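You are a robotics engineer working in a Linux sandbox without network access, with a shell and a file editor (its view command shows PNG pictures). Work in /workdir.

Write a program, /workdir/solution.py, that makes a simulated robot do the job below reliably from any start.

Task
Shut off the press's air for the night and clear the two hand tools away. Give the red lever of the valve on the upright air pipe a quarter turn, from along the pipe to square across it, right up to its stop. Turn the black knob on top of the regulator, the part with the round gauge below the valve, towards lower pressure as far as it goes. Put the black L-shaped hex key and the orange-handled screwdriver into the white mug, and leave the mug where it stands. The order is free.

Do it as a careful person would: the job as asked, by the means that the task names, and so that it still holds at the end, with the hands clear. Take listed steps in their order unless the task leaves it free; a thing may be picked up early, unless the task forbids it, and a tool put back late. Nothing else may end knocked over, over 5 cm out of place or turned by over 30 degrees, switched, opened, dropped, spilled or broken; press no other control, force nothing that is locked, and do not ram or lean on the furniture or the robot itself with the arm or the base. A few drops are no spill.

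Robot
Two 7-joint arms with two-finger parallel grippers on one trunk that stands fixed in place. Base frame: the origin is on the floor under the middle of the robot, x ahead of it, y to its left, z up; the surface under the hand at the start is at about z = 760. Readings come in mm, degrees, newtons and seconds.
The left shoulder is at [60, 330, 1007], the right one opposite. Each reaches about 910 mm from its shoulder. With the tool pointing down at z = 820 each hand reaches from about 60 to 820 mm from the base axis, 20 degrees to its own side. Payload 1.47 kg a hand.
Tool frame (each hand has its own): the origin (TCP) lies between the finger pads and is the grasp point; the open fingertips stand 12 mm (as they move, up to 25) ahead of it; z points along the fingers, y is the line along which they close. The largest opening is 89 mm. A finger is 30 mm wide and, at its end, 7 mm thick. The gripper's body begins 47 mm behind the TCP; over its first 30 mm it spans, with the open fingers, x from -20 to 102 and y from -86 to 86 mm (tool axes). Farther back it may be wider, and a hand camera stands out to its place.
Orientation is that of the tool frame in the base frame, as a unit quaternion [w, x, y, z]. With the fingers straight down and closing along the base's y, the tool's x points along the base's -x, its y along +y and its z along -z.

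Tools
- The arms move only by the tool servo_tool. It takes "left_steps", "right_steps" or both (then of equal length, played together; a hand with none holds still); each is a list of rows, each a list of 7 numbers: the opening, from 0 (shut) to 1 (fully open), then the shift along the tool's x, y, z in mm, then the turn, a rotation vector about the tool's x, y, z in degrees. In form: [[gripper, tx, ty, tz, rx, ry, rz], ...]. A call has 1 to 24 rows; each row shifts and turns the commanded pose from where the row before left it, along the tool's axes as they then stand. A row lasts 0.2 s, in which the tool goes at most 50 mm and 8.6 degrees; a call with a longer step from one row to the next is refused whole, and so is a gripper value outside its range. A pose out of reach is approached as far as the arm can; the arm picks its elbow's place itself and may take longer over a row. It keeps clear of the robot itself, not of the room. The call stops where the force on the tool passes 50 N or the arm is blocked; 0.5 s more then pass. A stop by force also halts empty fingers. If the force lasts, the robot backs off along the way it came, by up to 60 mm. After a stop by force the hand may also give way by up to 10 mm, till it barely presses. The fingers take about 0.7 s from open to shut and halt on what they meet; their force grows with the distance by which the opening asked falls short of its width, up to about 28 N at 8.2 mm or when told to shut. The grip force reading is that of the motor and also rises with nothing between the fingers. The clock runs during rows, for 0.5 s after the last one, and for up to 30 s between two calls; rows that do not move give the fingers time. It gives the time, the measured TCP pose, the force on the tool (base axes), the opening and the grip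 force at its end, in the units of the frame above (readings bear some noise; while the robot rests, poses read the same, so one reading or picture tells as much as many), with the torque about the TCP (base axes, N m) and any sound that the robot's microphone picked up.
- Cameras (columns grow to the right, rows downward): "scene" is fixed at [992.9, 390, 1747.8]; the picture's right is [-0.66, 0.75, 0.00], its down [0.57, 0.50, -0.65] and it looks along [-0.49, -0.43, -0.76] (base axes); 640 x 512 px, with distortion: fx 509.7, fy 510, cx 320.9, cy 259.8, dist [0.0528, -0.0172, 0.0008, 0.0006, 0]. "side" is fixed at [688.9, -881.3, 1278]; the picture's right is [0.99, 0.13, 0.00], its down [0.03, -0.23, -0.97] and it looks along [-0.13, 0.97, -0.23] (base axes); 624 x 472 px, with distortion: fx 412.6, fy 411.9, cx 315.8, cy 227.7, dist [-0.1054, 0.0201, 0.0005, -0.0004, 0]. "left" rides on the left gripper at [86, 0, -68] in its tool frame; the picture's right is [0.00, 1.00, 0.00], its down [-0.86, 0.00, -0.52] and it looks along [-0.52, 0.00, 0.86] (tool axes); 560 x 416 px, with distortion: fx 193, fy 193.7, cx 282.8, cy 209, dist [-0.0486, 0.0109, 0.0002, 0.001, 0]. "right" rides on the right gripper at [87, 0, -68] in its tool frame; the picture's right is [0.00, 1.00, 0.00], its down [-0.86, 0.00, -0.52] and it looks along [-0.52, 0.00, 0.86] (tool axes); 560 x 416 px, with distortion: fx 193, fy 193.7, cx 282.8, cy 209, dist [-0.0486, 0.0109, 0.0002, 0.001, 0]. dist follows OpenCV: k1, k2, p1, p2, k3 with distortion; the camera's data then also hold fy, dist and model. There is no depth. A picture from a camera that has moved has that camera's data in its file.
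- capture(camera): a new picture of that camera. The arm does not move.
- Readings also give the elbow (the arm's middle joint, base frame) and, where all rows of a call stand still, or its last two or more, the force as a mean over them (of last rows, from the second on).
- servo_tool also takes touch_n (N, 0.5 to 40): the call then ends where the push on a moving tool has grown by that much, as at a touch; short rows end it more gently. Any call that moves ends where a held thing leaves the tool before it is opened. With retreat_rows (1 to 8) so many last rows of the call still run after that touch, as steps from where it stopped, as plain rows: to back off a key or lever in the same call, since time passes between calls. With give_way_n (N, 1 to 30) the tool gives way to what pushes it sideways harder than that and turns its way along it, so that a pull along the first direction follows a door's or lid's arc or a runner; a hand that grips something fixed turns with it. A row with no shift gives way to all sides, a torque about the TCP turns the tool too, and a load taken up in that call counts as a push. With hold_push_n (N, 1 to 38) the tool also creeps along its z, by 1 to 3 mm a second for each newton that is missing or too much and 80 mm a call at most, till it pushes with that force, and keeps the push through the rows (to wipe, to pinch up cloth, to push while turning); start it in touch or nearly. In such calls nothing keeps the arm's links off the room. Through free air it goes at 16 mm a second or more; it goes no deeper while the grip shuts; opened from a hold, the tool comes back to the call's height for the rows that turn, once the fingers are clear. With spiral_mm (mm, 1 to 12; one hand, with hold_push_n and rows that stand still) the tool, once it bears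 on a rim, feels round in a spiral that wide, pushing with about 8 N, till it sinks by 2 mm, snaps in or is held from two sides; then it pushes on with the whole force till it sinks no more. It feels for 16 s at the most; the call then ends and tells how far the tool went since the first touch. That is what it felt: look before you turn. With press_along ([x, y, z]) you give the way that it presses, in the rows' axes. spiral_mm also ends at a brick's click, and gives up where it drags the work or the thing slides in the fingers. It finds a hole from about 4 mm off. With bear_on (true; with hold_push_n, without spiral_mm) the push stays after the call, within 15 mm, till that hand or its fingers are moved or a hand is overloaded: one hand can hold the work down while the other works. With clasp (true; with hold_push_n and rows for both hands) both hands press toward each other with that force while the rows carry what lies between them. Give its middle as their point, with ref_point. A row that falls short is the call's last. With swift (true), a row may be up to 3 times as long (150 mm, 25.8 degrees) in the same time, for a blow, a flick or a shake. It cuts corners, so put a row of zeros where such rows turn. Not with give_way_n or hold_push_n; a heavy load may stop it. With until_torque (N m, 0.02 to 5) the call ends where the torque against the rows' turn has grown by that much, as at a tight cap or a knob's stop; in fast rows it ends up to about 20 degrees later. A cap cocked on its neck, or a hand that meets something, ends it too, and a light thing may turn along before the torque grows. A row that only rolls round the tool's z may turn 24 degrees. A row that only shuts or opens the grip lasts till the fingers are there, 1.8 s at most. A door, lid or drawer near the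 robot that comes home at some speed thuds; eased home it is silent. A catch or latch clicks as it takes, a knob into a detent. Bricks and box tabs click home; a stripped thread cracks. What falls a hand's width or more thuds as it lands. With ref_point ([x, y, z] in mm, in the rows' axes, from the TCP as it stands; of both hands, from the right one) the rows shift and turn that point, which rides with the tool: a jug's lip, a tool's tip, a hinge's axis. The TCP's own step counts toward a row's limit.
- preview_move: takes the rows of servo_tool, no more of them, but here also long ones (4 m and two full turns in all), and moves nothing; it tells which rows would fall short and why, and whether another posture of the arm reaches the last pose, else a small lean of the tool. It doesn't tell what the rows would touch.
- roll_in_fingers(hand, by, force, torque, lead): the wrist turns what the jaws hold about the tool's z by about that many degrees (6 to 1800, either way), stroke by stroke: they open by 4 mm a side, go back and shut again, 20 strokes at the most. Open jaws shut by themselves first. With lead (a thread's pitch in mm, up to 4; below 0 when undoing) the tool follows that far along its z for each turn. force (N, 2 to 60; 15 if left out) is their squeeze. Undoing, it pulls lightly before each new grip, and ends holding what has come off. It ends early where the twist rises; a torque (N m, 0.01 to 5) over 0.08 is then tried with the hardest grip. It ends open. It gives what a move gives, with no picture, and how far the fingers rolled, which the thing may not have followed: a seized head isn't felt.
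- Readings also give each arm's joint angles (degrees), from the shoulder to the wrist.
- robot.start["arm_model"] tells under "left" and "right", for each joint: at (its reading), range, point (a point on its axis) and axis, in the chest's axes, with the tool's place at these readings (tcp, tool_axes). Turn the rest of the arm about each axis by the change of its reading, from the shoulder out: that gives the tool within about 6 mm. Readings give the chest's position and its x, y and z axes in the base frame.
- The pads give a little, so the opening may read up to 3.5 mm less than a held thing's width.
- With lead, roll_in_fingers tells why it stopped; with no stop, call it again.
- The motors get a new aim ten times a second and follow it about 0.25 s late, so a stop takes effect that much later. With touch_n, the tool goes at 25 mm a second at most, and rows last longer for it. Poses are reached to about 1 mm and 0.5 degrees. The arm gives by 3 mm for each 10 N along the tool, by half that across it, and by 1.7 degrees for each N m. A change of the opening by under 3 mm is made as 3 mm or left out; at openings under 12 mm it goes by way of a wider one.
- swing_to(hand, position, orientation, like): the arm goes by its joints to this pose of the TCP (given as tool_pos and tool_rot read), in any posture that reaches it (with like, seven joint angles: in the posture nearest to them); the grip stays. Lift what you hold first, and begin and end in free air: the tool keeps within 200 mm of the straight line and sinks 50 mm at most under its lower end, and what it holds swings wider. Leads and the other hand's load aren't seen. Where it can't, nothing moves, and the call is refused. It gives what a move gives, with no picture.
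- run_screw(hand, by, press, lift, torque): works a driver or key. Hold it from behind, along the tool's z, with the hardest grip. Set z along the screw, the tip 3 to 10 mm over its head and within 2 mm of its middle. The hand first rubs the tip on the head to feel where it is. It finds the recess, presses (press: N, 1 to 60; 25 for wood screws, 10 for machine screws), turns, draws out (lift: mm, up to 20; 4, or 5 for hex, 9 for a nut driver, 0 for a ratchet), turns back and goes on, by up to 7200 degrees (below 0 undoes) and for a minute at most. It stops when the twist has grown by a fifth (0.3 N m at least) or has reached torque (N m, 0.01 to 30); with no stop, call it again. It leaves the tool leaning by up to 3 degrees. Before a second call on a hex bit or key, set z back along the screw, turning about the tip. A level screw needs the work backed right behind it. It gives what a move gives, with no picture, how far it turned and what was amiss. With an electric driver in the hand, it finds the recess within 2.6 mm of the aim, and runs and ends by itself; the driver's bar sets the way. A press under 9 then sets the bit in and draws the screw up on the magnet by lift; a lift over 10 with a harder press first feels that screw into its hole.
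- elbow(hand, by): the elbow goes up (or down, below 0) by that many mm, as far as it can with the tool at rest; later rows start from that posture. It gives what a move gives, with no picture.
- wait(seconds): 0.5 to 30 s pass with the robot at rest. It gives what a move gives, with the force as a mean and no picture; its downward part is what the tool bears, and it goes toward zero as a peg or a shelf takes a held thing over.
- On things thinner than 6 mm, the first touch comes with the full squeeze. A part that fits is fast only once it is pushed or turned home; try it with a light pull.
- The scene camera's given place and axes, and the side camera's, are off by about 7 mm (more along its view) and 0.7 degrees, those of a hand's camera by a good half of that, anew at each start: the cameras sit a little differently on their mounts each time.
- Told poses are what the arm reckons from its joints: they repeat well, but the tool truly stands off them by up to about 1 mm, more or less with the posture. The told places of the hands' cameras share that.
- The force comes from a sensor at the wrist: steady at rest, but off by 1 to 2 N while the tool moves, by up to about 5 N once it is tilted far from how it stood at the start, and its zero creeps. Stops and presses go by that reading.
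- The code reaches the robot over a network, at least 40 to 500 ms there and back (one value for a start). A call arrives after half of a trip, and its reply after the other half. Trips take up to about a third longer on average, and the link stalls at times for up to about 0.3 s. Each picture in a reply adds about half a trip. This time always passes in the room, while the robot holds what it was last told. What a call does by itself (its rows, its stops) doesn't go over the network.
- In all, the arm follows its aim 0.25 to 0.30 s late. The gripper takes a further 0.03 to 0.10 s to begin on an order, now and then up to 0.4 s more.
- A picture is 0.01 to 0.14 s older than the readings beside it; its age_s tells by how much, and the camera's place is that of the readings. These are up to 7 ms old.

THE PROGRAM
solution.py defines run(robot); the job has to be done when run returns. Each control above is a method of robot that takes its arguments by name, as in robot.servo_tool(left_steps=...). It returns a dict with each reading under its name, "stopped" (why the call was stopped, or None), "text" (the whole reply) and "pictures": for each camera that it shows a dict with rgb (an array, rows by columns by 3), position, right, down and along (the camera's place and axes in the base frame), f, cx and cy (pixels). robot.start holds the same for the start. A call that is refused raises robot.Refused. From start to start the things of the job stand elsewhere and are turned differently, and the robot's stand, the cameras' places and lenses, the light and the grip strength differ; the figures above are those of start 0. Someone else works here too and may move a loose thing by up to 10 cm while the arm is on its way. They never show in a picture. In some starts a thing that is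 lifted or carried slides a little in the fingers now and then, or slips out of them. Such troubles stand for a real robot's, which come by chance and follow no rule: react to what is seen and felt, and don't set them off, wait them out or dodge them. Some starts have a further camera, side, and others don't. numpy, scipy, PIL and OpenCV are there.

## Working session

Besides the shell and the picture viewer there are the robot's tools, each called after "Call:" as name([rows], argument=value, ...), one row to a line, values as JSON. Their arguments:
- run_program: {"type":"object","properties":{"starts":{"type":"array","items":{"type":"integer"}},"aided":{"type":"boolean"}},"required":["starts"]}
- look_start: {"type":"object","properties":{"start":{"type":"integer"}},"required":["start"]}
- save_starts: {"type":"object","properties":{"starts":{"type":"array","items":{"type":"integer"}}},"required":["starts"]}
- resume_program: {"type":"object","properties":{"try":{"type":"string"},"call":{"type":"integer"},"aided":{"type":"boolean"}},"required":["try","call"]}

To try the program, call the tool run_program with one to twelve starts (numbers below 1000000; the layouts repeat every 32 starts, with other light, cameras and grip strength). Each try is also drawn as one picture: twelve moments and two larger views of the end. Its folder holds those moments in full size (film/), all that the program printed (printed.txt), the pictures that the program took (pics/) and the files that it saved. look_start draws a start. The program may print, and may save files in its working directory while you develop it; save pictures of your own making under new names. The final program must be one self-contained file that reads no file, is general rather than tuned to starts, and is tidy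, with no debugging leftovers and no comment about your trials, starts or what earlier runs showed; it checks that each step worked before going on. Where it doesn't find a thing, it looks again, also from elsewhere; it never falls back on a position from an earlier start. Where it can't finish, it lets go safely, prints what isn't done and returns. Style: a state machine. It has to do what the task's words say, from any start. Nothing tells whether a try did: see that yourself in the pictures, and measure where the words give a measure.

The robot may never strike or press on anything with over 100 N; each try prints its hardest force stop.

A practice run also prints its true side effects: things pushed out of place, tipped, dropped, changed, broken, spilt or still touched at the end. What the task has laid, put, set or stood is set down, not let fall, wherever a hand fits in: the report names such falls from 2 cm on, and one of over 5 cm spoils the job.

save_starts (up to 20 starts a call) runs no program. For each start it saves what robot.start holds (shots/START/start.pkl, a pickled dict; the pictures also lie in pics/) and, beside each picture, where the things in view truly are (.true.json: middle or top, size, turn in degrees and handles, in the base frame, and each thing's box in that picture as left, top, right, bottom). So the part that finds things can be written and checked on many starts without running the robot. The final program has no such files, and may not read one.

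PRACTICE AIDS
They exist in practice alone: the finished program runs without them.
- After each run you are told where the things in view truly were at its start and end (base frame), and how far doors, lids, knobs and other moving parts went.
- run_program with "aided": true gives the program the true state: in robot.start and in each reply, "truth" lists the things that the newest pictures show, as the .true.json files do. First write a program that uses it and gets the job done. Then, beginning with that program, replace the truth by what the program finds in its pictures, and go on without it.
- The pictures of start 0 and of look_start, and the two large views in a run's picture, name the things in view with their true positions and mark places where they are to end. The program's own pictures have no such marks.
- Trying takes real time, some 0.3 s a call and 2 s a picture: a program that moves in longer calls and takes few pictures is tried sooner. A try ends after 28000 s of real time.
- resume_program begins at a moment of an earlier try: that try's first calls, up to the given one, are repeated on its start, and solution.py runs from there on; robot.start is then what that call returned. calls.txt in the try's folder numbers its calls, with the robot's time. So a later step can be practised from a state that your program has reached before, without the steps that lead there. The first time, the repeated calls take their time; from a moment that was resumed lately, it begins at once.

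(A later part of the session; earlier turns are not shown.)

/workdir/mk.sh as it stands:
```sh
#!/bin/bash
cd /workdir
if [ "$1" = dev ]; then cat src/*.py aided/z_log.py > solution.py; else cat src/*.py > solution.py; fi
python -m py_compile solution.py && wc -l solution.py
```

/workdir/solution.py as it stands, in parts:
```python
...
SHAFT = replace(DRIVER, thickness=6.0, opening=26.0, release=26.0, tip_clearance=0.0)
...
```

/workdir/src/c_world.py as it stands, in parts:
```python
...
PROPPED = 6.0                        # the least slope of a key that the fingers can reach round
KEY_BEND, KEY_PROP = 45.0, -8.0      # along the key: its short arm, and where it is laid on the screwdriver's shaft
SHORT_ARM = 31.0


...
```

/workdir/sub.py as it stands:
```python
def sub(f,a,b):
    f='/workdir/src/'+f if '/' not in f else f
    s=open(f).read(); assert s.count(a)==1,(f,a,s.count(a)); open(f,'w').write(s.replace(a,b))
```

```bash
cd /workdir; cut -c1-170 runs/048_start2048/printed.txt | head -150
```

```text
        true hex key [609.0, -124.0, 763.0] 169.0 41
        true mug [473.0, 50.0, 807.0] 166.0 0
        true cross screwdriver [587.0, -143.0, 775.0] 56.0 22
#0 t=308 cpu=0 SURVEY 
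   picture 01 left
   camera_offset [[-1.78, -2.7, 1.06]]
   find mug 0.64 [490.  46.   0.]
   noted mug [490.1  46.  165.   -0. ] err [-0.9  0.5 -1.   0. ]
   picture 02 left
   camera_offset [[-1.71, -2.87, 1.23]]
   find mug 0.93 [489.  45.   0.]
   noted mug [489.5  44.8 168.   -0. ] err [-1.5 -0.7  2.   0. ]
   orange_in_mug [0.0]
   streak_in_mug [44, 0.03999999910593033]
   find screwdriver 0.80 [ 587. -144.  236.]
   find screwdriver 0.82 [ 586. -145.  237.]
   noted screwdriver [ 585.7 -145.2 -123.4   -4.2] err [-1.3 -2.2  0.6  0. ]
   find hex key 0.41 [ 616. -114.  169.]
   find hex key 0.47 [ 612. -119.  175.]
   picture 03 left
   camera_offset [[-1.69, -2.77, 1.15]]
   find hex key 0.65 [ 610. -113.  168.]
   noted hex key [ 612.6 -113.5  169.2  -13.4] err [  0.7  -4.6   0.2 -39.7]
#6 t=319 cpu=5 CHOOSE 
#6 t=319 cpu=14 APPROACH hex key fetch hex key left n7 cost 8.2
   picture 04 left
   camera_offset [[-1.75, -2.71, 1.18]]
   find screwdriver 0.54 [ 584. -143.  236.]
   noted screwdriver [ 584.2 -142.7 -123.7   -4.2] err [-2.8  0.3  0.3  0. ]
   find hex key 0.88 [ 612. -113.  169.]
   noted hex key [ 611.6 -113.1  168.5  -12.4] err [ -0.3  -4.2  -0.5 -38.6]
#8 t=330 cpu=16 FETCH hex key fetch hex key left n7 cost 7.9
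     #9 t=334 l n1 [629.2, -116.0, 855.5] F [0.8, 0.1, -0.3] w 23.8   
     #10 t=336 l n2 [638.2, -118.2, 823.2] F [0.6, 0.2, 0.0] w 23.8   
     #11 t=339 l n1 [646.3, -120.1, 792.7] F [1.0, 0.2, -0.1] w 23.8   
     #12 t=340 l n3 [646.2, -120.3, 788.6] F [0.6, 0.5, 0.4] w 23.8  stopped in row 3 (left hand): the force on the tool changed by as much as w 
     #13 t=341 l n2 [646.3, -120.7, 788.6] F [0.3, 0.8, 4.2] w 24.1   
     #14 t=342 l n1 [646.6, -120.0, 788.4] F [0.5, 2.0, 6.0] w 5.3   
     #15 t=347 l n16 [700.3, 50.7, 788.2] F [1.2, -0.8, 2.0] w 5.3   
        true hex key [662.0, 46.0, 765.0] 168.0 36
     #16 t=348 l n1 [700.0, 49.6, 788.6] F [0.3, -1.1, 3.4] w 12.9   
     #17 t=349 l n3 [687.4, 53.5, 875.0] F [1.0, 0.1, 0.3] w 12.9   
     #18 t=351 l n1 [687.3, 53.5, 875.8] F [0.8, 0.0, 0.1] w 88.8   
   picture 05 left
   find screwdriver 0.76 [ 583. -146.  237.]
   noted screwdriver [ 583.2 -146.1 -123.    -4.2] err [-2.8 -3.1  1.   0. ]
   find hex key 0.96 [666.  58. 167.]
   noted hex key [665.5  58.  166.8  -0. ] err [-0.9 -0.9 -0.2  0. ]
#19 t=351 cpu=17 CHOOSE 
#19 t=351 cpu=22 APPROACH hex key prop hex key left n9 cost 2.5
   picture 06 left
   find screwdriver 0.68 [ 584. -146.  237.]
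   noted screwdriver [ 583.6 -146.1 -123.1   -4.2] err [-2.4 -3.1  0.9  0. ]
   find hex key 0.96 [666.  58. 167.]
   noted hex key [665.6  58.1 166.7  -0. ] err [-0.9 -0.8 -0.3  0. ]
#21 t=359 cpu=23 PROP hex key prop hex key left n9 cost 2.4
     #22 t=361 l n1 [645.1, 62.9, 854.8] F [0.9, -0.1, 0.0] w 23.8   
     #23 t=363 l n2 [645.6, 62.1, 821.8] F [1.0, 0.3, 0.0] w 23.8   
     #24 t=365 l n1 [645.3, 62.8, 789.4] F [0.9, 0.3, 0.3] w 23.8   
     #25 t=366 l n3 [645.8, 62.5, 785.6] F [0.9, 0.5, 0.7] w 23.8  stopped in row 3 (left hand): the force on the tool changed by as much as w 
     #26 t=367 l n2 [645.9, 62.3, 785.5] F [0.1, 0.8, 5.3] w 23.8   
     #27 t=369 l n1 [646.3, 62.3, 785.2] F [-0.5, 0.1, 6.4] w 6.3   
     #28 t=374 l n24 [562.3, -76.8, 797.3] F [0.7, 0.1, -0.1] w 6.3   
        true hex key [582.0, -98.0, 781.0] 162.0 14
     #29 t=376 l n4 [586.1, -84.2, 791.1] F [0.7, 0.3, -0.3] w 6.3   
        true hex key [605.0, -106.0, 773.0] 162.0 10
     #30 t=377 l n1 [586.6, -84.0, 790.1] F [1.0, 0.1, 0.1] w 12.9   
     #31 t=378 l n2 [574.4, -80.4, 859.8] F [1.0, 0.0, 0.0] w 12.9   
     #32 t=380 l n1 [574.9, -80.1, 859.7] F [1.0, 0.2, -0.1] w 88.4   
   picture 07 left
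   find screwdriver 0.87 [ 585. -144.  237.]
   noted screwdriver [ 585.1 -143.5 -123.5   -4.2] err [-1.9 -0.5  0.5  0. ]
   find hex key 0.78 [610. -91. 162.]
   noted hex key [609.  -91.1 162.4  10.4] err [-0.8 -0.6  0.4  0.7]
#33 t=380 cpu=24 CHOOSE 
#33 t=380 cpu=28 APPROACH hex key stow hex key right n6 cost 4.1
   picture 08 right
   camera_offset [[3.98, -4.08, 0.03]]
   find screwdriver 0.86 [ 583. -143.  236.]
   noted screwdriver [ 582.8 -142.5 -123.8   -4.2] err [-4.2  0.5  0.2  0. ]
   find hex key 0.78 [608. -90. 162.]
   noted hex key [607.6 -90.  162.2  10.2] err [-2.1  0.5  0.2  0.5]
#39 t=394 cpu=30 STOW hex key stow hex key right n6 cost 3.6
     #40 t=398 r n1 [650.3, -83.6, 869.2] F [-0.3, -0.5, -0.4] w 19.5   
     #41 t=399 r n3 [646.6, -91.7, 825.7] F [0.0, -0.1, -0.2] w 19.5   
     #42 t=401 r n1 [643.9, -99.1, 790.7] F [0.2, -0.2, -0.1] w 19.5   
     #43 t=402 r n1 [643.8, -99.1, 790.8] F [0.2, -0.5, -0.3] w 5.6   
     #44 t=404 r n6 [643.7, -98.8, 910.6] F [0.2, -0.3, -1.2] w 5.6   
        true hex key [604.0, -106.0, 890.0] 164.0 10
     #45 t=408 r n15 [500.5, 40.7, 968.5] F [-0.5, -0.2, -0.5] w 5.6   
        true hex key [492.0, 25.0, 927.0] 128.0 77
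   picture 09 scene
   bared_bench [0.0]
     #47 t=412 r n3 [500.7, 41.0, 871.3] F [-0.9, -0.3, -0.1] w 5.3   
        true hex key [493.0, 24.0, 830.0] 128.0 77
     #48 t=413 r n1 [500.7, 40.9, 871.5] F [-1.8, -0.2, 0.5] w 12.9   
        true hex key [497.0, 23.0, 814.0] 130.0 80
     #49 t=415 r n5 [476.5, 81.5, 942.6] F [-0.9, -0.4, -0.4] w 12.9   
     #52 t=420 r n1 [450.5, 45.2, 1011.9] F [-0.1, 0.6, -0.1] w 88.4   
   picture 10 right
   camera_offset [[4.41, -4.14, -0.99]]
   find mug 0.95 [489.  45.   0.]
   noted mug [488.5  45.4 168.   -0. ] err [-2.5 -0.4  1.   0. ]
   orange_in_mug [0.0]
   streak_in_mug [322, 0.6200000047683716]
#53 t=420 cpu=31 CHOOSE 
#53 t=420 cpu=37 APPROACH screwdriver stow screwdriver right n6 cost 5.2
   picture 11 right
   camera_offset [[4.51, -4.21, -0.96]]
   find screwdriver 0.88 [ 585. -144.  237.]
   noted screwdriver [ 584.5 -144.4 -123.5   -4.2] err [-2.5 -1.4  0.5  0. ]
#56 t=429 cpu=39 STOW screwdriver stow screwdriver right n6 cost 4.6
     #57 t=433 r n1 [580.9, -144.9, 866.3] F [0.1, -0.2, 0.2] w 43.9   
     #58 t=434 r n3 [582.4, -146.9, 821.9] F [0.4, -0.5, 0.2] w 43.9   
     #59 t=436 r n1 [583.1, -146.5, 786.3] F [0.4, -0.1, 0.0] w 43.9   
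     #60 t=437 r n1 [583.1, -146.8, 786.1] F [0.3, -0.3, 0.1] w 27.1   
     #61 t=439 r n6 [582.6, -147.2, 906.4] F [0.1, 0.1, -1.3] w 27.1   
        true cross screwdriver [586.0, -143.0, 895.0] 55.0 22
     #62 t=443 r n19 [476.5, 50.8, 977.5] F [1.9, 0.0, -0.2] w 27.1   
        true cross screwdriver [476.0, 62.0, 982.0] 86.0 86
   picture 12 scene
   bared_bench [0.02]
     #64 t=448 r n3 [478.3, 36.3, 879.2] F [1.7, 1.1, -0.5] w 26.7   
        true cross screwdriver [477.0, 47.0, 884.0] 88.0 86
     #65 t=449 r n1 [478.3, 36.3, 879.3] F [1.7, 1.0, 0.1] w 41.6   
        true cross screwdriver [491.0, 69.0, 865.0] 71.0 79
     #66 t=450 r n5 [492.7, -47.1, 886.3] F [1.7, 1.2, 0.1] w 41.6   
   way out [  9. -53.  59.]
     #67 t=452 r n4 [502.0, -100.5, 946.5] F [1.8, 0.9, 0.0] w 41.6   
   picture 13 left
   find mug 0.87 [490.  45.   0.]
   noted mug [489.6  44.8 168.   -0. ] err [-1.4 -1.   1.   0. ]
   orange_in_mug [0.18]
#74 t=462 cpu=39 CHOOSE 
#74 t=462 cpu=39 FINISH 
Done.
                                                                                                                                                                          
```

```bash
cd /workdir; ./mk.sh dev; cat >> solution.py <<'E'


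_FETCHED = {'hex key': 1}
_pinches = pinches
def pinches(part, pose, shoulder):
    return [] if part is SHAFT else _pinches(part, pose, shoulder)
E
```

```text
1980 solution.py
```

Call:
resume_program(try="046_start2048", call=258, aided=true)

```text
start 2048: the program ran to its end; ended at 850 s after 114 calls; force stops 0; side effects: none; picture: runs/049_start2048/film.png
truly, at the start (base frame, mm): red air valve middle [821.0, 50.0, 1179.0], turned to 0.0 degrees (shut 90.0, open 0.0); pressure knob middle [850.0, -45.0, 971.0], turned to 200.0 degrees (shut 0.0, open 320.0); hex key middle [715.0, 158.0, 762.0], turned -12.0 degrees; mug middle [473.0, 50.0, 807.0], turned 166.0 degrees; cross screwdriver middle [581.0, -139.0, 775.0], turned 55.0 degrees
truly, at the end (base frame, mm): red air valve middle [821.0, 104.0, 1125.0], turned to 90.0 degrees (shut 90.0, open 0.0); pressure knob middle [850.0, -45.0, 971.0], turned to 0.0 degrees (shut 0.0, open 320.0); hex key middle [503.0, 31.0, 815.0], turned 171.0 degrees; mug middle [473.0, 50.0, 807.0], turned 166.0 degrees; cross screwdriver middle [480.0, 35.0, 868.0], turned -63.0 degrees
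truly, parts that move: red air valve turns from 90 (shut) to 0 (open) degrees: 0 at the start, 0 to 90 on the way, 90 at the end; pressure knob turns from 0 (shut) to 320 (open) degrees: 200 at the start, 0 to 200 on the way, 0 at the end
```

```bash
cd /workdir; cut -c1-170 $(ls -d runs/*_start2048 | tail -1)/printed.txt | head -90
```

```text
        true hex key [603.0, -124.0, 763.0] 162.0 46
        true mug [473.0, 50.0, 807.0] 166.0 0
        true cross screwdriver [587.0, -143.0, 775.0] 56.0 22
#0 t=618 cpu=0 SURVEY 
   picture 01 right
   camera_offset [[4.24, -4.02, -0.72]]
   find mug 0.53 [488.  47.   0.]
   noted mug [488.   47.1 165.   -0. ] err [-2.9  1.6 -1.   0. ]
   picture 02 right
   camera_offset [[4.31, -4.14, -0.95]]
   find mug 0.92 [488.  46.   0.]
   noted mug [488.1  46.2 168.   -0. ] err [-2.9  0.7  2.   0. ]
   orange_in_mug [0.0]
   streak_in_mug [168, 0.05000000074505806]
   find screwdriver 0.81 [ 583. -142.  236.]
   find screwdriver 0.82 [ 584. -142.  237.]
   noted screwdriver [ 583.5 -141.8 -123.2   -4.2] err [-3.5  1.2  0.8  0. ]
   find hex key 0.41 [ 607. -112.  161.]
   find hex key 0.40 [ 603. -117.  169.]
   picture 03 right
   camera_offset [[4.28, -4.18, -0.92]]
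   find hex key 0.63 [ 604. -113.  162.]
   noted hex key [ 606.9 -114.1  162.   -14.3] err [ -0.8  -4.7  -0.  -43.3]
#7 t=627 cpu=5 CHOOSE 
#7 t=627 cpu=14 APPROACH hex key fetch screwdriver right n7 cost 1.5
   picture 04 right
   camera_offset [[4.38, -4.14, -0.96]]
   find screwdriver 0.86 [ 585. -144.  237.]
   noted screwdriver [ 585.  -143.7 -123.5   -4.2] err [-2.  -0.7  0.5  0. ]
   find hex key 0.92 [ 608. -115.  162.]
   noted hex key [ 607.7 -115.   161.2  -13.4] err [  0.   -5.5  -0.8 -42.4]
#10 t=641 cpu=16 FETCH hex key fetch screwdriver right n7 cost 0.8
     #11 t=644 r n1 [556.8, -183.3, 857.1] F [0.5, -0.3, -0.4] w 51.5   
     #12 t=646 r n2 [557.7, -185.5, 823.3] F [0.1, -0.2, -0.4] w 51.5   
     #13 t=648 r n1 [558.1, -185.2, 786.9] F [0.5, -0.2, -0.3] w 51.5   
     #14 t=649 r n1 [558.1, -185.3, 786.9] F [0.2, -0.2, -0.5] w 33.7   
     #15 t=652 r n11 [503.0, -280.7, 787.1] F [0.6, -0.3, -0.6] w 33.7   
        true hex key [572.0, -197.0, 763.0] 129.0 24
        true cross screwdriver [532.0, -238.0, 775.0] 56.0 22
     #16 t=653 r n1 [503.2, -280.6, 787.0] F [0.4, -0.3, -0.5] w 52.5   
     #17 t=654 r n3 [502.3, -280.9, 877.2] F [0.1, -0.2, -0.9] w 52.5   
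     #18 t=655 r n1 [502.7, -280.8, 877.7] F [0.6, -0.1, -0.6] w 88.8   
   picture 05 right
   find screwdriver 0.88 [ 531. -239.  237.]
   noted screwdriver [ 530.5 -238.6 -123.    -4.2] err [-1.5 -0.6  1.   0. ]
   find hex key 0.95 [ 584. -188.  127.]
   noted hex key [ 583.9 -189.   128.4   -7.5] err [ -0.2  -1.4   0.4 -22.7]
#19 t=655 cpu=17 CHOOSE 
#19 t=655 cpu=25 APPROACH hex key fetch hex key right n7 cost 5.4
   picture 06 right
   find screwdriver 0.89 [ 531. -240.  237.]
   noted screwdriver [ 531.1 -240.4 -122.9   -4.2] err [-0.9 -2.4  1.1  0. ]
   find hex key 0.95 [ 584. -190.  129.]
   noted hex key [ 584.5 -189.9  128.5   -7.5] err [  0.4  -2.4   0.5 -22.8]
#22 t=668 cpu=27 FETCH hex key fetch hex key right n7 cost 5.0
     #23 t=671 r n1 [603.2, -214.1, 854.8] F [0.1, 0.1, -0.5] w 23.8   
     #24 t=672 r n2 [604.7, -214.2, 821.6] F [0.6, 0.1, -0.5] w 23.8   
     #25 t=674 r n1 [603.9, -214.9, 789.1] F [0.3, -0.1, -0.2] w 23.8   
     #26 t=675 r n3 [603.7, -215.0, 785.3] F [0.5, -0.4, -0.2] w 23.8  stopped in row 3 (right hand): the force on the tool changed by as much as  
     #27 t=676 r n2 [604.0, -214.8, 785.2] F [-3.0, -1.2, 7.0] w 24.1   
     #28 t=677 r n1 [605.0, -214.3, 785.0] F [-1.3, -0.2, 6.9] w 5.6   
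     #29 t=680 r n12 [593.2, -105.1, 785.4] F [0.4, -0.4, -0.8] w 5.3   
        true hex key [561.0, -87.0, 764.0] 128.0 23
     #30 t=681 r n1 [593.3, -105.2, 785.6] F [0.6, -0.4, -0.5] w 12.9   
     #31 t=683 r n3 [593.4, -105.4, 874.7] F [0.6, -0.3, -0.5] w 12.9   
     #32 t=685 r n1 [593.3, -105.4, 874.5] F [0.8, -0.2, -0.6] w 88.8   
   picture 07 right
   find screwdriver 0.89 [ 530. -244.  236.]
   noted screwdriver [ 530.4 -244.  -123.5   -4.2] err [-1.6 -6.   0.5  0. ]
   find hex key 0.98 [573. -80. 128.]
   noted hex key [573.3 -79.5 127.9  -0. ] err [ 0.2 -1.  -0.1  0. ]
#33 t=685 cpu=28 CHOOSE 
#33 t=685 cpu=32 APPROACH hex key prop hex key left n9 cost 2.3
   picture 08 left
   camera_offset [[-1.77, -2.79, 1.01]]
   find screwdriver 0.17 [ 525. -247.  237.]
   find hex key 0.94 [572. -78. 128.]
   noted hex key [572.  -78.3 127.9  -0. ] err [-1.1  0.3 -0.1  0. ]
#39 t=701 cpu=34 PROP hex key prop hex key left n9 cost 1.8
     #40 t=704 l n1 [559.9, -63.2, 854.8] F [0.5, 0.2, 0.1] w 23.8   
     #41 t=706 l n2 [560.3, -62.7, 824.1] F [0.9, -0.2, 0.6] w 23.8   
     #42 t=706 l n1 [557.7, -60.4, 817.8] F [0.6, 0.0, -0.1] w 23.8   
     #43 t=708 l n1 [557.4, -60.3, 785.5] F [0.4, 0.3, 0.4] w 23.8   
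     #44 t=709 l n3 [557.5, -60.5, 785.5] F [0.6, 0.2, 0.0] w 23.8  stopped in row 3 (left hand): the force on the tool changed by as much as w 
     #45 t=710 l n2 [557.7, -60.6, 785.5] F [-2.3, 2.4, 6.6] w 23.8   
     #46 t=712 l n1 [558.4, -61.9, 785.4] F [0.4, -1.0, 6.4] w 6.3   
     #47 t=717 l n21 [542.0, -167.8, 790.9] F [0.8, 0.4, -0.3] w 6.3   
        true hex key [548.0, -197.0, 773.0] 131.0 11
     #48 t=718 l n1 [542.1, -167.7, 791.2] F [0.7, 0.4, -0.2] w 12.9   
     #49 t=719 l n2 [534.0, -158.7, 858.7] F [0.9, 0.0, 0.5] w 12.9   
```

```bash
cd /workdir; python - <<'E'
from sub import sub
sub('c_world.py', """KEY_BEND, KEY_PROP = 45.0, -8.0      # along the key: its short arm, and where it is laid on the screwdriver's shaft
SHORT_ARM = 31.0
""", """KEY_BEND, KEY_PROP = 45.0, -8.0      # along the key: its short arm, and where it is laid on the screwdriver's shaft
SHORT_ARM = 31.0                     # the length of the key's short arm
""")
E
./mk.sh; awk 'length>120' solution.py; diff -r old/src_046 src; grep -c "_Spy\|pickle" solution.py
```

```text
1862 solution.py
diff -r old/src_046/c_world.py src/c_world.py
26a27
> HANDLE = replace(DRIVER, thickness=32.0, opening=52.0, release=52.0, tip_clearance=3.0)
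30a32
> SHORT_ARM = 31.0                     # the length of the key's short arm
49,50c51,52
< def propped_slope(driver, along_key, along_driver):
<     """The slope of a key whose long arm lies on the screwdriver's shaft."""
---
> def slope_onto(driver, along_driver, run):
>     """The slope of a key's long arm that lies on the screwdriver's shaft this far from its lower end."""
52c54
<     return np.degrees(np.arcsin(rise / (KEY_BEND - along_key)))
---
>     return np.degrees(np.arcsin(rise / run))
diff -r old/src_046/e_ways.py src/e_ways.py
143,147c143,148
< def pinches(tool, pose, shoulder):
<     """Grips that are good enough to slide a tool over the bench: the key anywhere, the screwdriver by its shaft."""
<     if tool is KEY:
<         part, spots = KEY, [((x, 0, 0), X) for x in (-32, -5, 21)] + [((45, 22, 0), Y)]
<         twists = ((0, 0), (0, 20))
---
> def pinches(part, pose, shoulder):
>     """Grips on a part of a tool that are good enough to slide it over the bench."""
>     if part is KEY:
>         spots, twists = [((x, 0, 0), X) for x in (-32, -5, 21)] + [((45, 22, 0), Y)], ((0, 0), (0, 20))
>     elif part is HANDLE:
>         spots, twists = [((x, 0, 0), X) for x in (50, 68)], ((0, 0), (12, 0))
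149c150
<         part, spots = SHAFT, [((x, 0, 0), X) for x in (-30, -55, -75)]
---
>         spots = [((x, 0, 0), X) for x in (-30, -55, -75)]
168c169
<         ways = heading(np.arange(0, 360, 15))[:, None] * np.arange(0, 120, 4)[:, None]
---
>         ways = heading(np.arange(0, 360, 15))[:, None] * np.arange(0, 140, 4)[:, None]
193c194
<     off, taking, parting, carrying = sliding_legs(KEY if tool is KEY else SHAFT)
---
>     off, taking, parting, carrying = sliding_legs(tool)
216c217
<     yaw, rise = bearing(driver[1][:, 0]) + across, propped_slope(driver, KEY_PROP, along)
---
>     yaw, rise = bearing(driver[1][:, 0]) + across, slope_onto(driver, along, KEY_BEND - KEY_PROP)
diff -r old/src_046/h_find.py src/h_find.py
53,54c53,54
< def key_slope(view, key, driver):
<     """The key's slope; it is propped if it crosses the screwdriver's bright shaft and hides it there."""
---
> def on_shaft(view, key, driver):
>     """Whether the key crosses the screwdriver's bright shaft and hides it there."""
56,57c56,57
<     if not (-36 < along_key < 10 and -100 < along_driver < -4 and abs(key[1][:, 0] @ driver[1][:, 0]) < 0.9):
<         return 0.0
---
>     if not (abs(along_key) < 36 and -100 < along_driver < -4 and abs(key[1][:, 0] @ driver[1][:, 0]) < 0.9):
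>         return False
64c64,82
<     return propped_slope(driver, along_key, along_driver) if hidden and beside[row] > 1.6 * beside.min() else 0.0
---
>     return hidden and beside[row] > 1.6 * beside.min()
> 
> 
> def key_rests(view, key, driver):
>     """The pitches and rolls in which the key may rest.
> 
>     It lies flat, or on the shaft with its free end up, or astride the shaft on its two tips with the bend up.
>     """
>     flipped = key[1][2, 2] < 0
>     if driver is None or not on_shaft(view, key, driver):
>         return [(0, 180 * flipped)]
>     (along_key, along_driver), rests = crossing(key, driver), []
>     if along_key < 10:
>         rests.append((slope_onto(driver, along_driver, KEY_BEND - along_key), 180 * flipped))
>     if along_key > -12:
>         dip = slope_onto(driver, along_driver, KEY_BEND + along_key)
>         roll = np.degrees(np.arcsin(min(0.9, 2 * KEY_BEND * np.sin(np.radians(dip)) / SHORT_ARM)))
>         rests.append((-dip, 180 + roll if flipped else -roll))
>     return rests
diff -r old/src_046/i_eyes.py src/i_eyes.py
100,102c100,102
<             driver = world.on_bench.get(DRIVER.name)
<             state[4] = key_slope(view, KEY_OUTLINE.pose(state), driver) if driver else 0.0
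<             state, _ = refine([view], KEY_OUTLINE, state, (2, 2, 0, 2, 0, 0))
---
>             rests = key_rests(view, KEY_OUTLINE.pose(state), world.on_bench.get(DRIVER.name))
>             fits = [refine([view], KEY_OUTLINE, np.r_[state[:4], rest], (3, 3, 0, 3, 0, 0)) for rest in rests]
>             state, _ = max(fits, key=lambda fit: fit[1] + 0.05 * (fit[0][4] > 0))
diff -r old/src_046/j_job.py src/j_job.py
113,116c113,117
<         for tool, lift in itertools.product(sorted(tools, key=lambda tool: self.fetched[tool.name]), (1, 45)):
<             if tool.name in self.world.on_bench:
<                 yield Step(self.fetch, lambda hand, tool=tool, lift=lift: fetch_work(
<                     tool, self.world, self.planner.arms[hand].shoulder, lift), KEY if tool is KEY else SHAFT)
---
>         parts = [part for tool in sorted(tools, key=lambda tool: self.fetched[tool.name])
>                  for part in ([KEY] if tool is KEY else [SHAFT, HANDLE]) if tool.name in self.world.on_bench]
>         for part, lift in itertools.product(parts, (1, 45)):
>             yield Step(self.fetch, lambda hand, part=part, lift=lift: fetch_work(
>                 part, self.world, self.planner.arms[hand].shoulder, lift), part)
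0
```

Call:
run_program(starts=[2059,2060,2061,2062,2063,2064,2065,2066,2067,2068,2069,2070])

```text
start 2059: the program ran to its end; ended at 343 s after 193 calls; force stops 0; side effects: none; picture: runs/050_start2059/film.png
truly, at the start (base frame, mm): red air valve middle [821.0, 250.0, 1179.0], turned to 0.0 degrees (shut 90.0, open 0.0); pressure knob middle [850.0, 155.0, 971.0], turned to 200.0 degrees (shut 0.0, open 320.0); hex key middle [689.0, -53.0, 762.0], turned -167.0 degrees; mug middle [271.0, 169.0, 807.0], turned -135.0 degrees; cross screwdriver middle [806.0, 12.0, 775.0], turned 105.0 degrees
truly, at the end (base frame, mm): red air valve middle [821.0, 304.0, 1125.0], turned to 90.0 degrees (shut 90.0, open 0.0); pressure knob middle [850.0, 155.0, 971.0], turned to -0.0 degrees (shut 0.0, open 320.0); hex key middle [271.0, 167.0, 814.0], turned 72.0 degrees; mug middle [271.0, 169.0, 807.0], turned -135.0 degrees; cross screwdriver middle [269.0, 164.0, 865.0], turned -125.0 degrees
truly, parts that move: red air valve turns from 90 (shut) to 0 (open) degrees: 0 at the start, 0 to 90 on the way, 90 at the end; pressure knob turns from 0 (shut) to 320 (open) degrees: 200 at the start, -0 to 200 on the way, -0 at the end; gauge needle turns from 0 (shut) to 270 (open) degrees: 135 at the start, 1.1 to 135 on the way, 1.1 at the end
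Done.

start 2060: the program ran to its end; ended at 473 s after 220 calls; force stops 0; side effects: none; picture: runs/050_start2060/film.png
truly, at the start (base frame, mm): red air valve middle [821.0, 250.0, 1179.0], turned to 0.0 degrees (shut 90.0, open 0.0); pressure knob middle [850.0, 155.0, 971.0], turned to 200.0 degrees (shut 0.0, open 320.0); hex key middle [752.0, 36.0, 762.0], turned -174.0 degrees; mug middle [283.0, 291.0, 807.0], turned 164.0 degrees; cross screwdriver middle [449.0, -124.0, 775.0], turned -1.0 degrees
truly, at the end (base frame, mm): red air valve middle [821.0, 304.0, 1125.0], turned to 90.0 degrees (shut 90.0, open 0.0); pressure knob middle [850.0, 155.0, 971.0], turned to -0.0 degrees (shut 0.0, open 320.0); hex key middle [281.0, 296.0, 814.0], turned 4.0 degrees; mug middle [283.0, 291.0, 807.0], turned 164.0 degrees; cross screwdriver middle [282.0, 273.0, 865.0], turned -152.0 degrees
truly, parts that move: red air valve turns from 90 (shut) to 0 (open) degrees: 0 at the start, 0 to 90 on the way, 90 at the end; pressure knob turns from 0 (shut) to 320 (open) degrees: 200 at the start, -0 to 200.5 on the way, -0 at the end; gauge needle turns from 0 (shut) to 270 (open) degrees: 1.1 at the start, 1.1 to 1.1 on the way, 1.1 at the end
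Done.

start 2061: the program ran to its end; ended at 324 s after 169 calls; force stops 0; side effects: none; picture: runs/050_start2061/film.png
truly, at the start (base frame, mm): red air valve middle [821.0, 50.0, 1179.0], turned to 0.0 degrees (shut 90.0, open 0.0); pressure knob middle [850.0, -45.0, 971.0], turned to 200.0 degrees (shut 0.0, open 320.0); hex key middle [661.0, -28.0, 762.0], turned 156.0 degrees; mug middle [315.0, -184.0, 807.0], turned -108.0 degrees; cross screwdriver middle [499.0, -1.0, 775.0], turned 84.0 degrees
truly, at the end (base frame, mm): red air valve middle [821.0, 104.0, 1125.0], turned to 90.0 degrees (shut 90.0, open 0.0); pressure knob middle [850.0, -45.0, 971.0], turned to -0.0 degrees (shut 0.0, open 320.0); hex key middle [299.0, -172.0, 813.0], turned 34.0 degrees; mug middle [315.0, -184.0, 807.0], turned -108.0 degrees; cross screwdriver middle [310.0, -182.0, 867.0], turned -125.0 degrees
truly, parts that move: red air valve turns from 90 (shut) to 0 (open) degrees: 0 at the start, 0 to 90 on the way, 90 at the end; pressure knob turns from 0 (shut) to 320 (open) degrees: 200 at the start, -0 to 200 on the way, -0 at the end; gauge needle turns from 0 (shut) to 270 (open) degrees: 135 at the start, 1.1 to 135 on the way, 1.1 at the end
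Done.

start 2062: the program ran to its end; ended at 519 s after 245 calls; force stops 0; side effects: none; picture: runs/050_start2062/film.png
truly, at the start (base frame, mm): red air valve middle [821.0, 50.0, 1179.0], turned to 0.0 degrees (shut 90.0, open 0.0); pressure knob middle [850.0, -45.0, 971.0], turned to 200.0 degrees (shut 0.0, open 320.0); hex key middle [614.0, -150.0, 762.0], turned 155.0 degrees; mug middle [441.0, 80.0, 807.0], turned -172.0 degrees; cross screwdriver middle [275.0, -130.0, 775.0], turned -57.0 degrees
truly, at the end (base frame, mm): red air valve middle [821.0, 104.0, 1125.0], turned to 90.0 degrees (shut 90.0, open 0.0); pressure knob middle [850.0, -45.0, 971.0], turned to -0.0 degrees (shut 0.0, open 320.0); hex key middle [465.0, 99.0, 815.0], turned -60.0 degrees; mug middle [441.0, 80.0, 807.0], turned -172.0 degrees; cross screwdriver middle [472.0, 102.0, 862.0], turned 57.0 degrees
truly, parts that move: red air valve turns from 90 (shut) to 0 (open) degrees: 0 at the start, 0 to 90 on the way, 90 at the end; pressure knob turns from 0 (shut) to 320 (open) degrees: 200 at the start, -0 to 200 on the way, -0 at the end; gauge needle turns from 0 (shut) to 270 (open) degrees: 1.1 at the start, 1.1 to 1.1 on the way, 1.1 at the end
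Setback in 'fetch': the hex key slipped out of the fingers.
Done.

start 2063: the program ran to its end; ended at 320 s after 184 calls; force stops 0; side effects: none; picture: runs/050_start2063/film.png
truly, at the start (base frame, mm): red air valve middle [821.0, 100.0, 1179.0], turned to 0.0 degrees (shut 90.0, open 0.0); pressure knob middle [850.0, 5.0, 971.0], turned to 200.0 degrees (shut 0.0, open 320.0); hex key middle [755.0, 48.0, 762.0], turned 132.0 degrees; mug middle [248.0, 25.0, 807.0], turned -90.0 degrees; cross screwdriver middle [478.0, -95.0, 775.0], turned 112.0 degrees
truly, at the end (base frame, mm): red air valve middle [821.0, 154.0, 1125.0], turned to 90.0 degrees (shut 90.0, open 0.0); pressure knob middle [850.0, 5.0, 971.0], turned to -0.0 degrees (shut 0.0, open 320.0); hex key middle [233.0, 47.0, 813.0], turned -20.0 degrees; mug middle [248.0, 25.0, 807.0], turned -89.0 degrees; cross screwdriver middle [233.0, 60.0, 866.0], turned 137.0 degrees
truly, parts that move: red air valve turns from 90 (shut) to 0 (open) degrees: 0 at the start, 0 to 90 on the way, 90 at the end; pressure knob turns from 0 (shut) to 320 (open) degrees: 200 at the start, -0 to 200 on the way, -0 at the end; gauge needle turns from 0 (shut) to 270 (open) degrees: 1.1 at the start, 1.1 to 1.1 on the way, 1.1 at the end
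Done.

start 2064: the program ran to its end; ended at 393 s after 216 calls; force stops 0; side effects: none; picture: runs/050_start2064/film.png
truly, at the start (base frame, mm): red air valve middle [821.0, 250.0, 1179.0], turned to 0.0 degrees (shut 90.0, open 0.0); pressure knob middle [850.0, 155.0, 971.0], turned to 200.0 degrees (shut 0.0, open 320.0); hex key middle [681.0, -51.0, 762.0], turned 22.0 degrees; mug middle [335.0, 306.0, 807.0], turned 39.0 degrees; cross screwdriver middle [496.0, 209.0, 775.0], turned 115.0 degrees
truly, at the end (base frame, mm): red air valve middle [821.0, 304.0, 1125.0], turned to 90.0 degrees (shut 90.0, open 0.0); pressure knob middle [850.0, 155.0, 971.0], turned to -0.0 degrees (shut 0.0, open 320.0); hex key middle [308.0, 278.0, 813.0], turned 83.0 degrees; mug middle [335.0, 306.0, 807.0], turned 39.0 degrees; cross screwdriver middle [333.0, 299.0, 868.0], turned -43.0 degrees
truly, parts that move: red air valve turns from 90 (shut) to 0 (open) degrees: 0 at the start, 0 to 90 on the way, 90 at the end; pressure knob turns from 0 (shut) to 320 (open) degrees: 200 at the start, -0 to 200 on the way, -0 at the end; gauge needle turns from 0 (shut) to 270 (open) degrees: 1.1 at the start, 1.1 to 1.1 on the way, 1.1 at the end
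Done.

start 2065: the program ran to its end; ended at 376 s after 228 calls; force stops 0; side effects: none; picture: runs/050_start2065/film.png
truly, at the start (base frame, mm): red air valve middle [871.0, 300.0, 1179.0], turned to 0.0 degrees (shut 90.0, open 0.0); pressure knob middle [900.0, 205.0, 971.0], turned to 200.0 degrees (shut 0.0, open 320.0); hex key middle [901.0, 136.0, 762.0], turned -141.0 degrees; mug middle [467.0, 247.0, 807.0], turned 17.0 degrees; cross screwdriver middle [629.0, 216.0, 775.0], turned -53.0 degrees
truly, at the end (base frame, mm): red air valve middle [871.0, 354.0, 1125.0], turned to 90.0 degrees (shut 90.0, open 0.0); pressure knob middle [900.0, 205.0, 971.0], turned to -0.0 degrees (shut 0.0, open 320.0); hex key middle [441.0, 263.0, 814.0], turned -48.0 degrees; mug middle [466.0, 247.0, 807.0], turned 17.0 degrees; cross screwdriver middle [461.0, 244.0, 868.0], turned 77.0 degrees
truly, parts that move: red air valve turns from 90 (shut) to 0 (open) degrees: 0 at the start, 0 to 90 on the way, 90 at the end; pressure knob turns from 0 (shut) to 320 (open) degrees: 200 at the start, -0 to 200 on the way, -0 at the end; gauge needle turns from 0 (shut) to 270 (open) degrees: 135 at the start, 1.1 to 135 on the way, 1.1 at the end
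Setback in 'turn_knob': the gauge still shows pressure.
Done.

start 2066: the program ran to its end; ended at 440 s after 203 calls; force stops 1, the hardest at 50 N; side effects: none; picture: runs/050_start2066/film.png
truly, at the start (base frame, mm): red air valve middle [871.0, 100.0, 1179.0], turned to 0.0 degrees (shut 90.0, open 0.0); pressure knob middle [900.0, 5.0, 971.0], turned to 200.0 degrees (shut 0.0, open 320.0); hex key middle [768.0, -167.0, 762.0], turned 30.0 degrees; mug middle [323.0, 70.0, 807.0], turned 37.0 degrees; cross screwdriver middle [421.0, -137.0, 775.0], turned 29.0 degrees
truly, at the end (base frame, mm): red air valve middle [871.0, 154.0, 1125.0], turned to 90.0 degrees (shut 90.0, open 0.0); pressure knob middle [900.0, 5.0, 971.0], turned to -0.0 degrees (shut 0.0, open 320.0); hex key middle [306.0, 53.0, 812.0], turned 149.0 degrees; mug middle [323.0, 70.0, 807.0], turned 37.0 degrees; cross screwdriver middle [330.0, 38.0, 865.0], turned -54.0 degrees
truly, parts that move: red air valve turns from 90 (shut) to 0 (open) degrees: 0 at the start, 0 to 90 on the way, 90 at the end; pressure knob turns from 0 (shut) to 320 (open) degrees: 200 at the start, 0 to 200 on the way, -0 at the end; gauge needle turns from 0 (shut) to 270 (open) degrees: 135 at the start, 1.1 to 135 on the way, 1.1 at the end
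Setback in 'prop': the hex key slipped out of the fingers.
Done.

start 2067: the program ran to its end; ended at 308 s after 173 calls; force stops 0; side effects: none; picture: runs/050_start2067/film.png
truly, at the start (base frame, mm): red air valve middle [821.0, 50.0, 1179.0], turned to 0.0 degrees (shut 90.0, open 0.0); pressure knob middle [850.0, -45.0, 971.0], turned to 200.0 degrees (shut 0.0, open 320.0); hex key middle [520.0, 87.0, 762.0], turned 126.0 degrees; mug middle [337.0, -12.0, 807.0], turned 92.0 degrees; cross screwdriver middle [348.0, -307.0, 775.0], turned 96.0 degrees
truly, at the end (base frame, mm): red air valve middle [821.0, 104.0, 1125.0], turned to 90.0 degrees (shut 90.0, open 0.0); pressure knob middle [850.0, -45.0, 971.0], turned to 0.0 degrees (shut 0.0, open 320.0); hex key middle [317.0, -26.0, 813.0], turned 3.0 degrees; mug middle [337.0, -12.0, 807.0], turned 92.0 degrees; cross screwdriver middle [335.0, -6.0, 861.0], turned 103.0 degrees
truly, parts that move: red air valve turns from 90 (shut) to 0 (open) degrees: 0 at the start, 0 to 90 on the way, 90 at the end; pressure knob turns from 0 (shut) to 320 (open) degrees: 200 at the start, -0 to 200.3 on the way, 0 at the end; gauge needle turns from 0 (shut) to 270 (open) degrees: 1.1 at the start, 1.1 to 1.1 on the way, 1.1 at the end
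Setback in 'push_lever': the lever is not seen square across the pipe.
Done.

start 2068: the program ran to its end; ended at 348 s after 189 calls; force stops 0; side effects: none; picture: runs/050_start2068/film.png
truly, at the start (base frame, mm): red air valve middle [821.0, 250.0, 1179.0], turned to 0.0 degrees (shut 90.0, open 0.0); pressure knob middle [850.0, 155.0, 971.0], turned to 200.0 degrees (shut 0.0, open 320.0); hex key middle [370.0, 230.0, 762.0], turned -86.0 degrees; mug middle [405.0, 91.0, 807.0], turned 116.0 degrees; cross screwdriver middle [471.0, -99.0, 775.0], turned 35.0 degrees
truly, at the end (base frame, mm): red air valve middle [821.0, 304.0, 1125.0], turned to 90.0 degrees (shut 90.0, open 0.0); pressure knob middle [850.0, 155.0, 971.0], turned to -0.0 degrees (shut 0.0, open 320.0); hex key middle [397.0, 64.0, 814.0], turned 46.0 degrees; mug middle [405.0, 91.0, 807.0], turned 116.0 degrees; cross screwdriver middle [400.0, 95.0, 862.0], turned 131.0 degrees
truly, parts that move: red air valve turns from 90 (shut) to 0 (open) degrees: 0 at the start, 0 to 90 on the way, 90 at the end; pressure knob turns from 0 (shut) to 320 (open) degrees: 200 at the start, -0 to 200.1 on the way, -0 at the end; gauge needle turns from 0 (shut) to 270 (open) degrees: 1.1 at the start, 1.1 to 1.1 on the way, 1.1 at the end
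Done.

start 2069: the program ran to its end; ended at 353 s after 183 calls; force stops 0; side effects: none; picture: runs/050_start2069/film.png
truly, at the start (base frame, mm): red air valve middle [821.0, 50.0, 1179.0], turned to 0.0 degrees (shut 90.0, open 0.0); pressure knob middle [850.0, -45.0, 971.0], turned to 200.0 degrees (shut 0.0, open 320.0); hex key middle [767.0, 31.0, 762.0], turned 48.0 degrees; mug middle [373.0, -91.0, 807.0], turned 40.0 degrees; cross screwdriver middle [531.0, -249.0, 775.0], turned -126.0 degrees
truly, at the end (base frame, mm): red air valve middle [821.0, 104.0, 1125.0], turned to 90.0 degrees (shut 90.0, open 0.0); pressure knob middle [850.0, -45.0, 971.0], turned to -0.0 degrees (shut 0.0, open 320.0); hex key middle [344.0, -91.0, 814.0], turned -43.0 degrees; mug middle [373.0, -91.0, 807.0], turned 40.0 degrees; cross screwdriver middle [341.0, -88.0, 866.0], turned 148.0 degrees
truly, parts that move: red air valve turns from 90 (shut) to 0 (open) degrees: 0 at the start, 0 to 90 on the way, 90 at the end; pressure knob turns from 0 (shut) to 320 (open) degrees: 200 at the start, -0 to 200 on the way, -0 at the end; gauge needle turns from 0 (shut) to 270 (open) degrees: 1.1 at the start, 1.1 to 1.1 on the way, 1.1 at the end
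Done.

start 2070: the program ran to its end; ended at 464 s after 213 calls; force stops 0; side effects: none; picture: runs/050_start2070/film.png
truly, at the start (base frame, mm): red air valve middle [821.0, 50.0, 1179.0], turned to 0.0 degrees (shut 90.0, open 0.0); pressure knob middle [850.0, -45.0, 971.0], turned to 200.0 degrees (shut 0.0, open 320.0); hex key middle [503.0, 62.0, 762.0], turned -77.0 degrees; mug middle [444.0, -156.0, 807.0], turned -10.0 degrees; cross screwdriver middle [721.0, -166.0, 775.0], turned 51.0 degrees
truly, at the end (base frame, mm): red air valve middle [821.0, 104.0, 1125.0], turned to 90.0 degrees (shut 90.0, open 0.0); pressure knob middle [850.0, -45.0, 971.0], turned to -0.0 degrees (shut 0.0, open 320.0); hex key middle [414.0, -162.0, 814.0], turned 27.0 degrees; mug middle [444.0, -156.0, 807.0], turned -9.0 degrees; cross screwdriver middle [416.0, -133.0, 867.0], turned 134.0 degrees
truly, parts that move: red air valve turns from 90 (shut) to 0 (open) degrees: 0 at the start, 0 to 90 on the way, 90 at the end; pressure knob turns from 0 (shut) to 320 (open) degrees: 200 at the start, -0 to 200 on the way, -0 at the end; gauge needle turns from 0 (shut) to 270 (open) degrees: 1.1 at the start, 1.1 to 1.1 on the way, 1.1 at the end
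Setback in 'prop': the hex key slipped out of the fingers.
Done.
```

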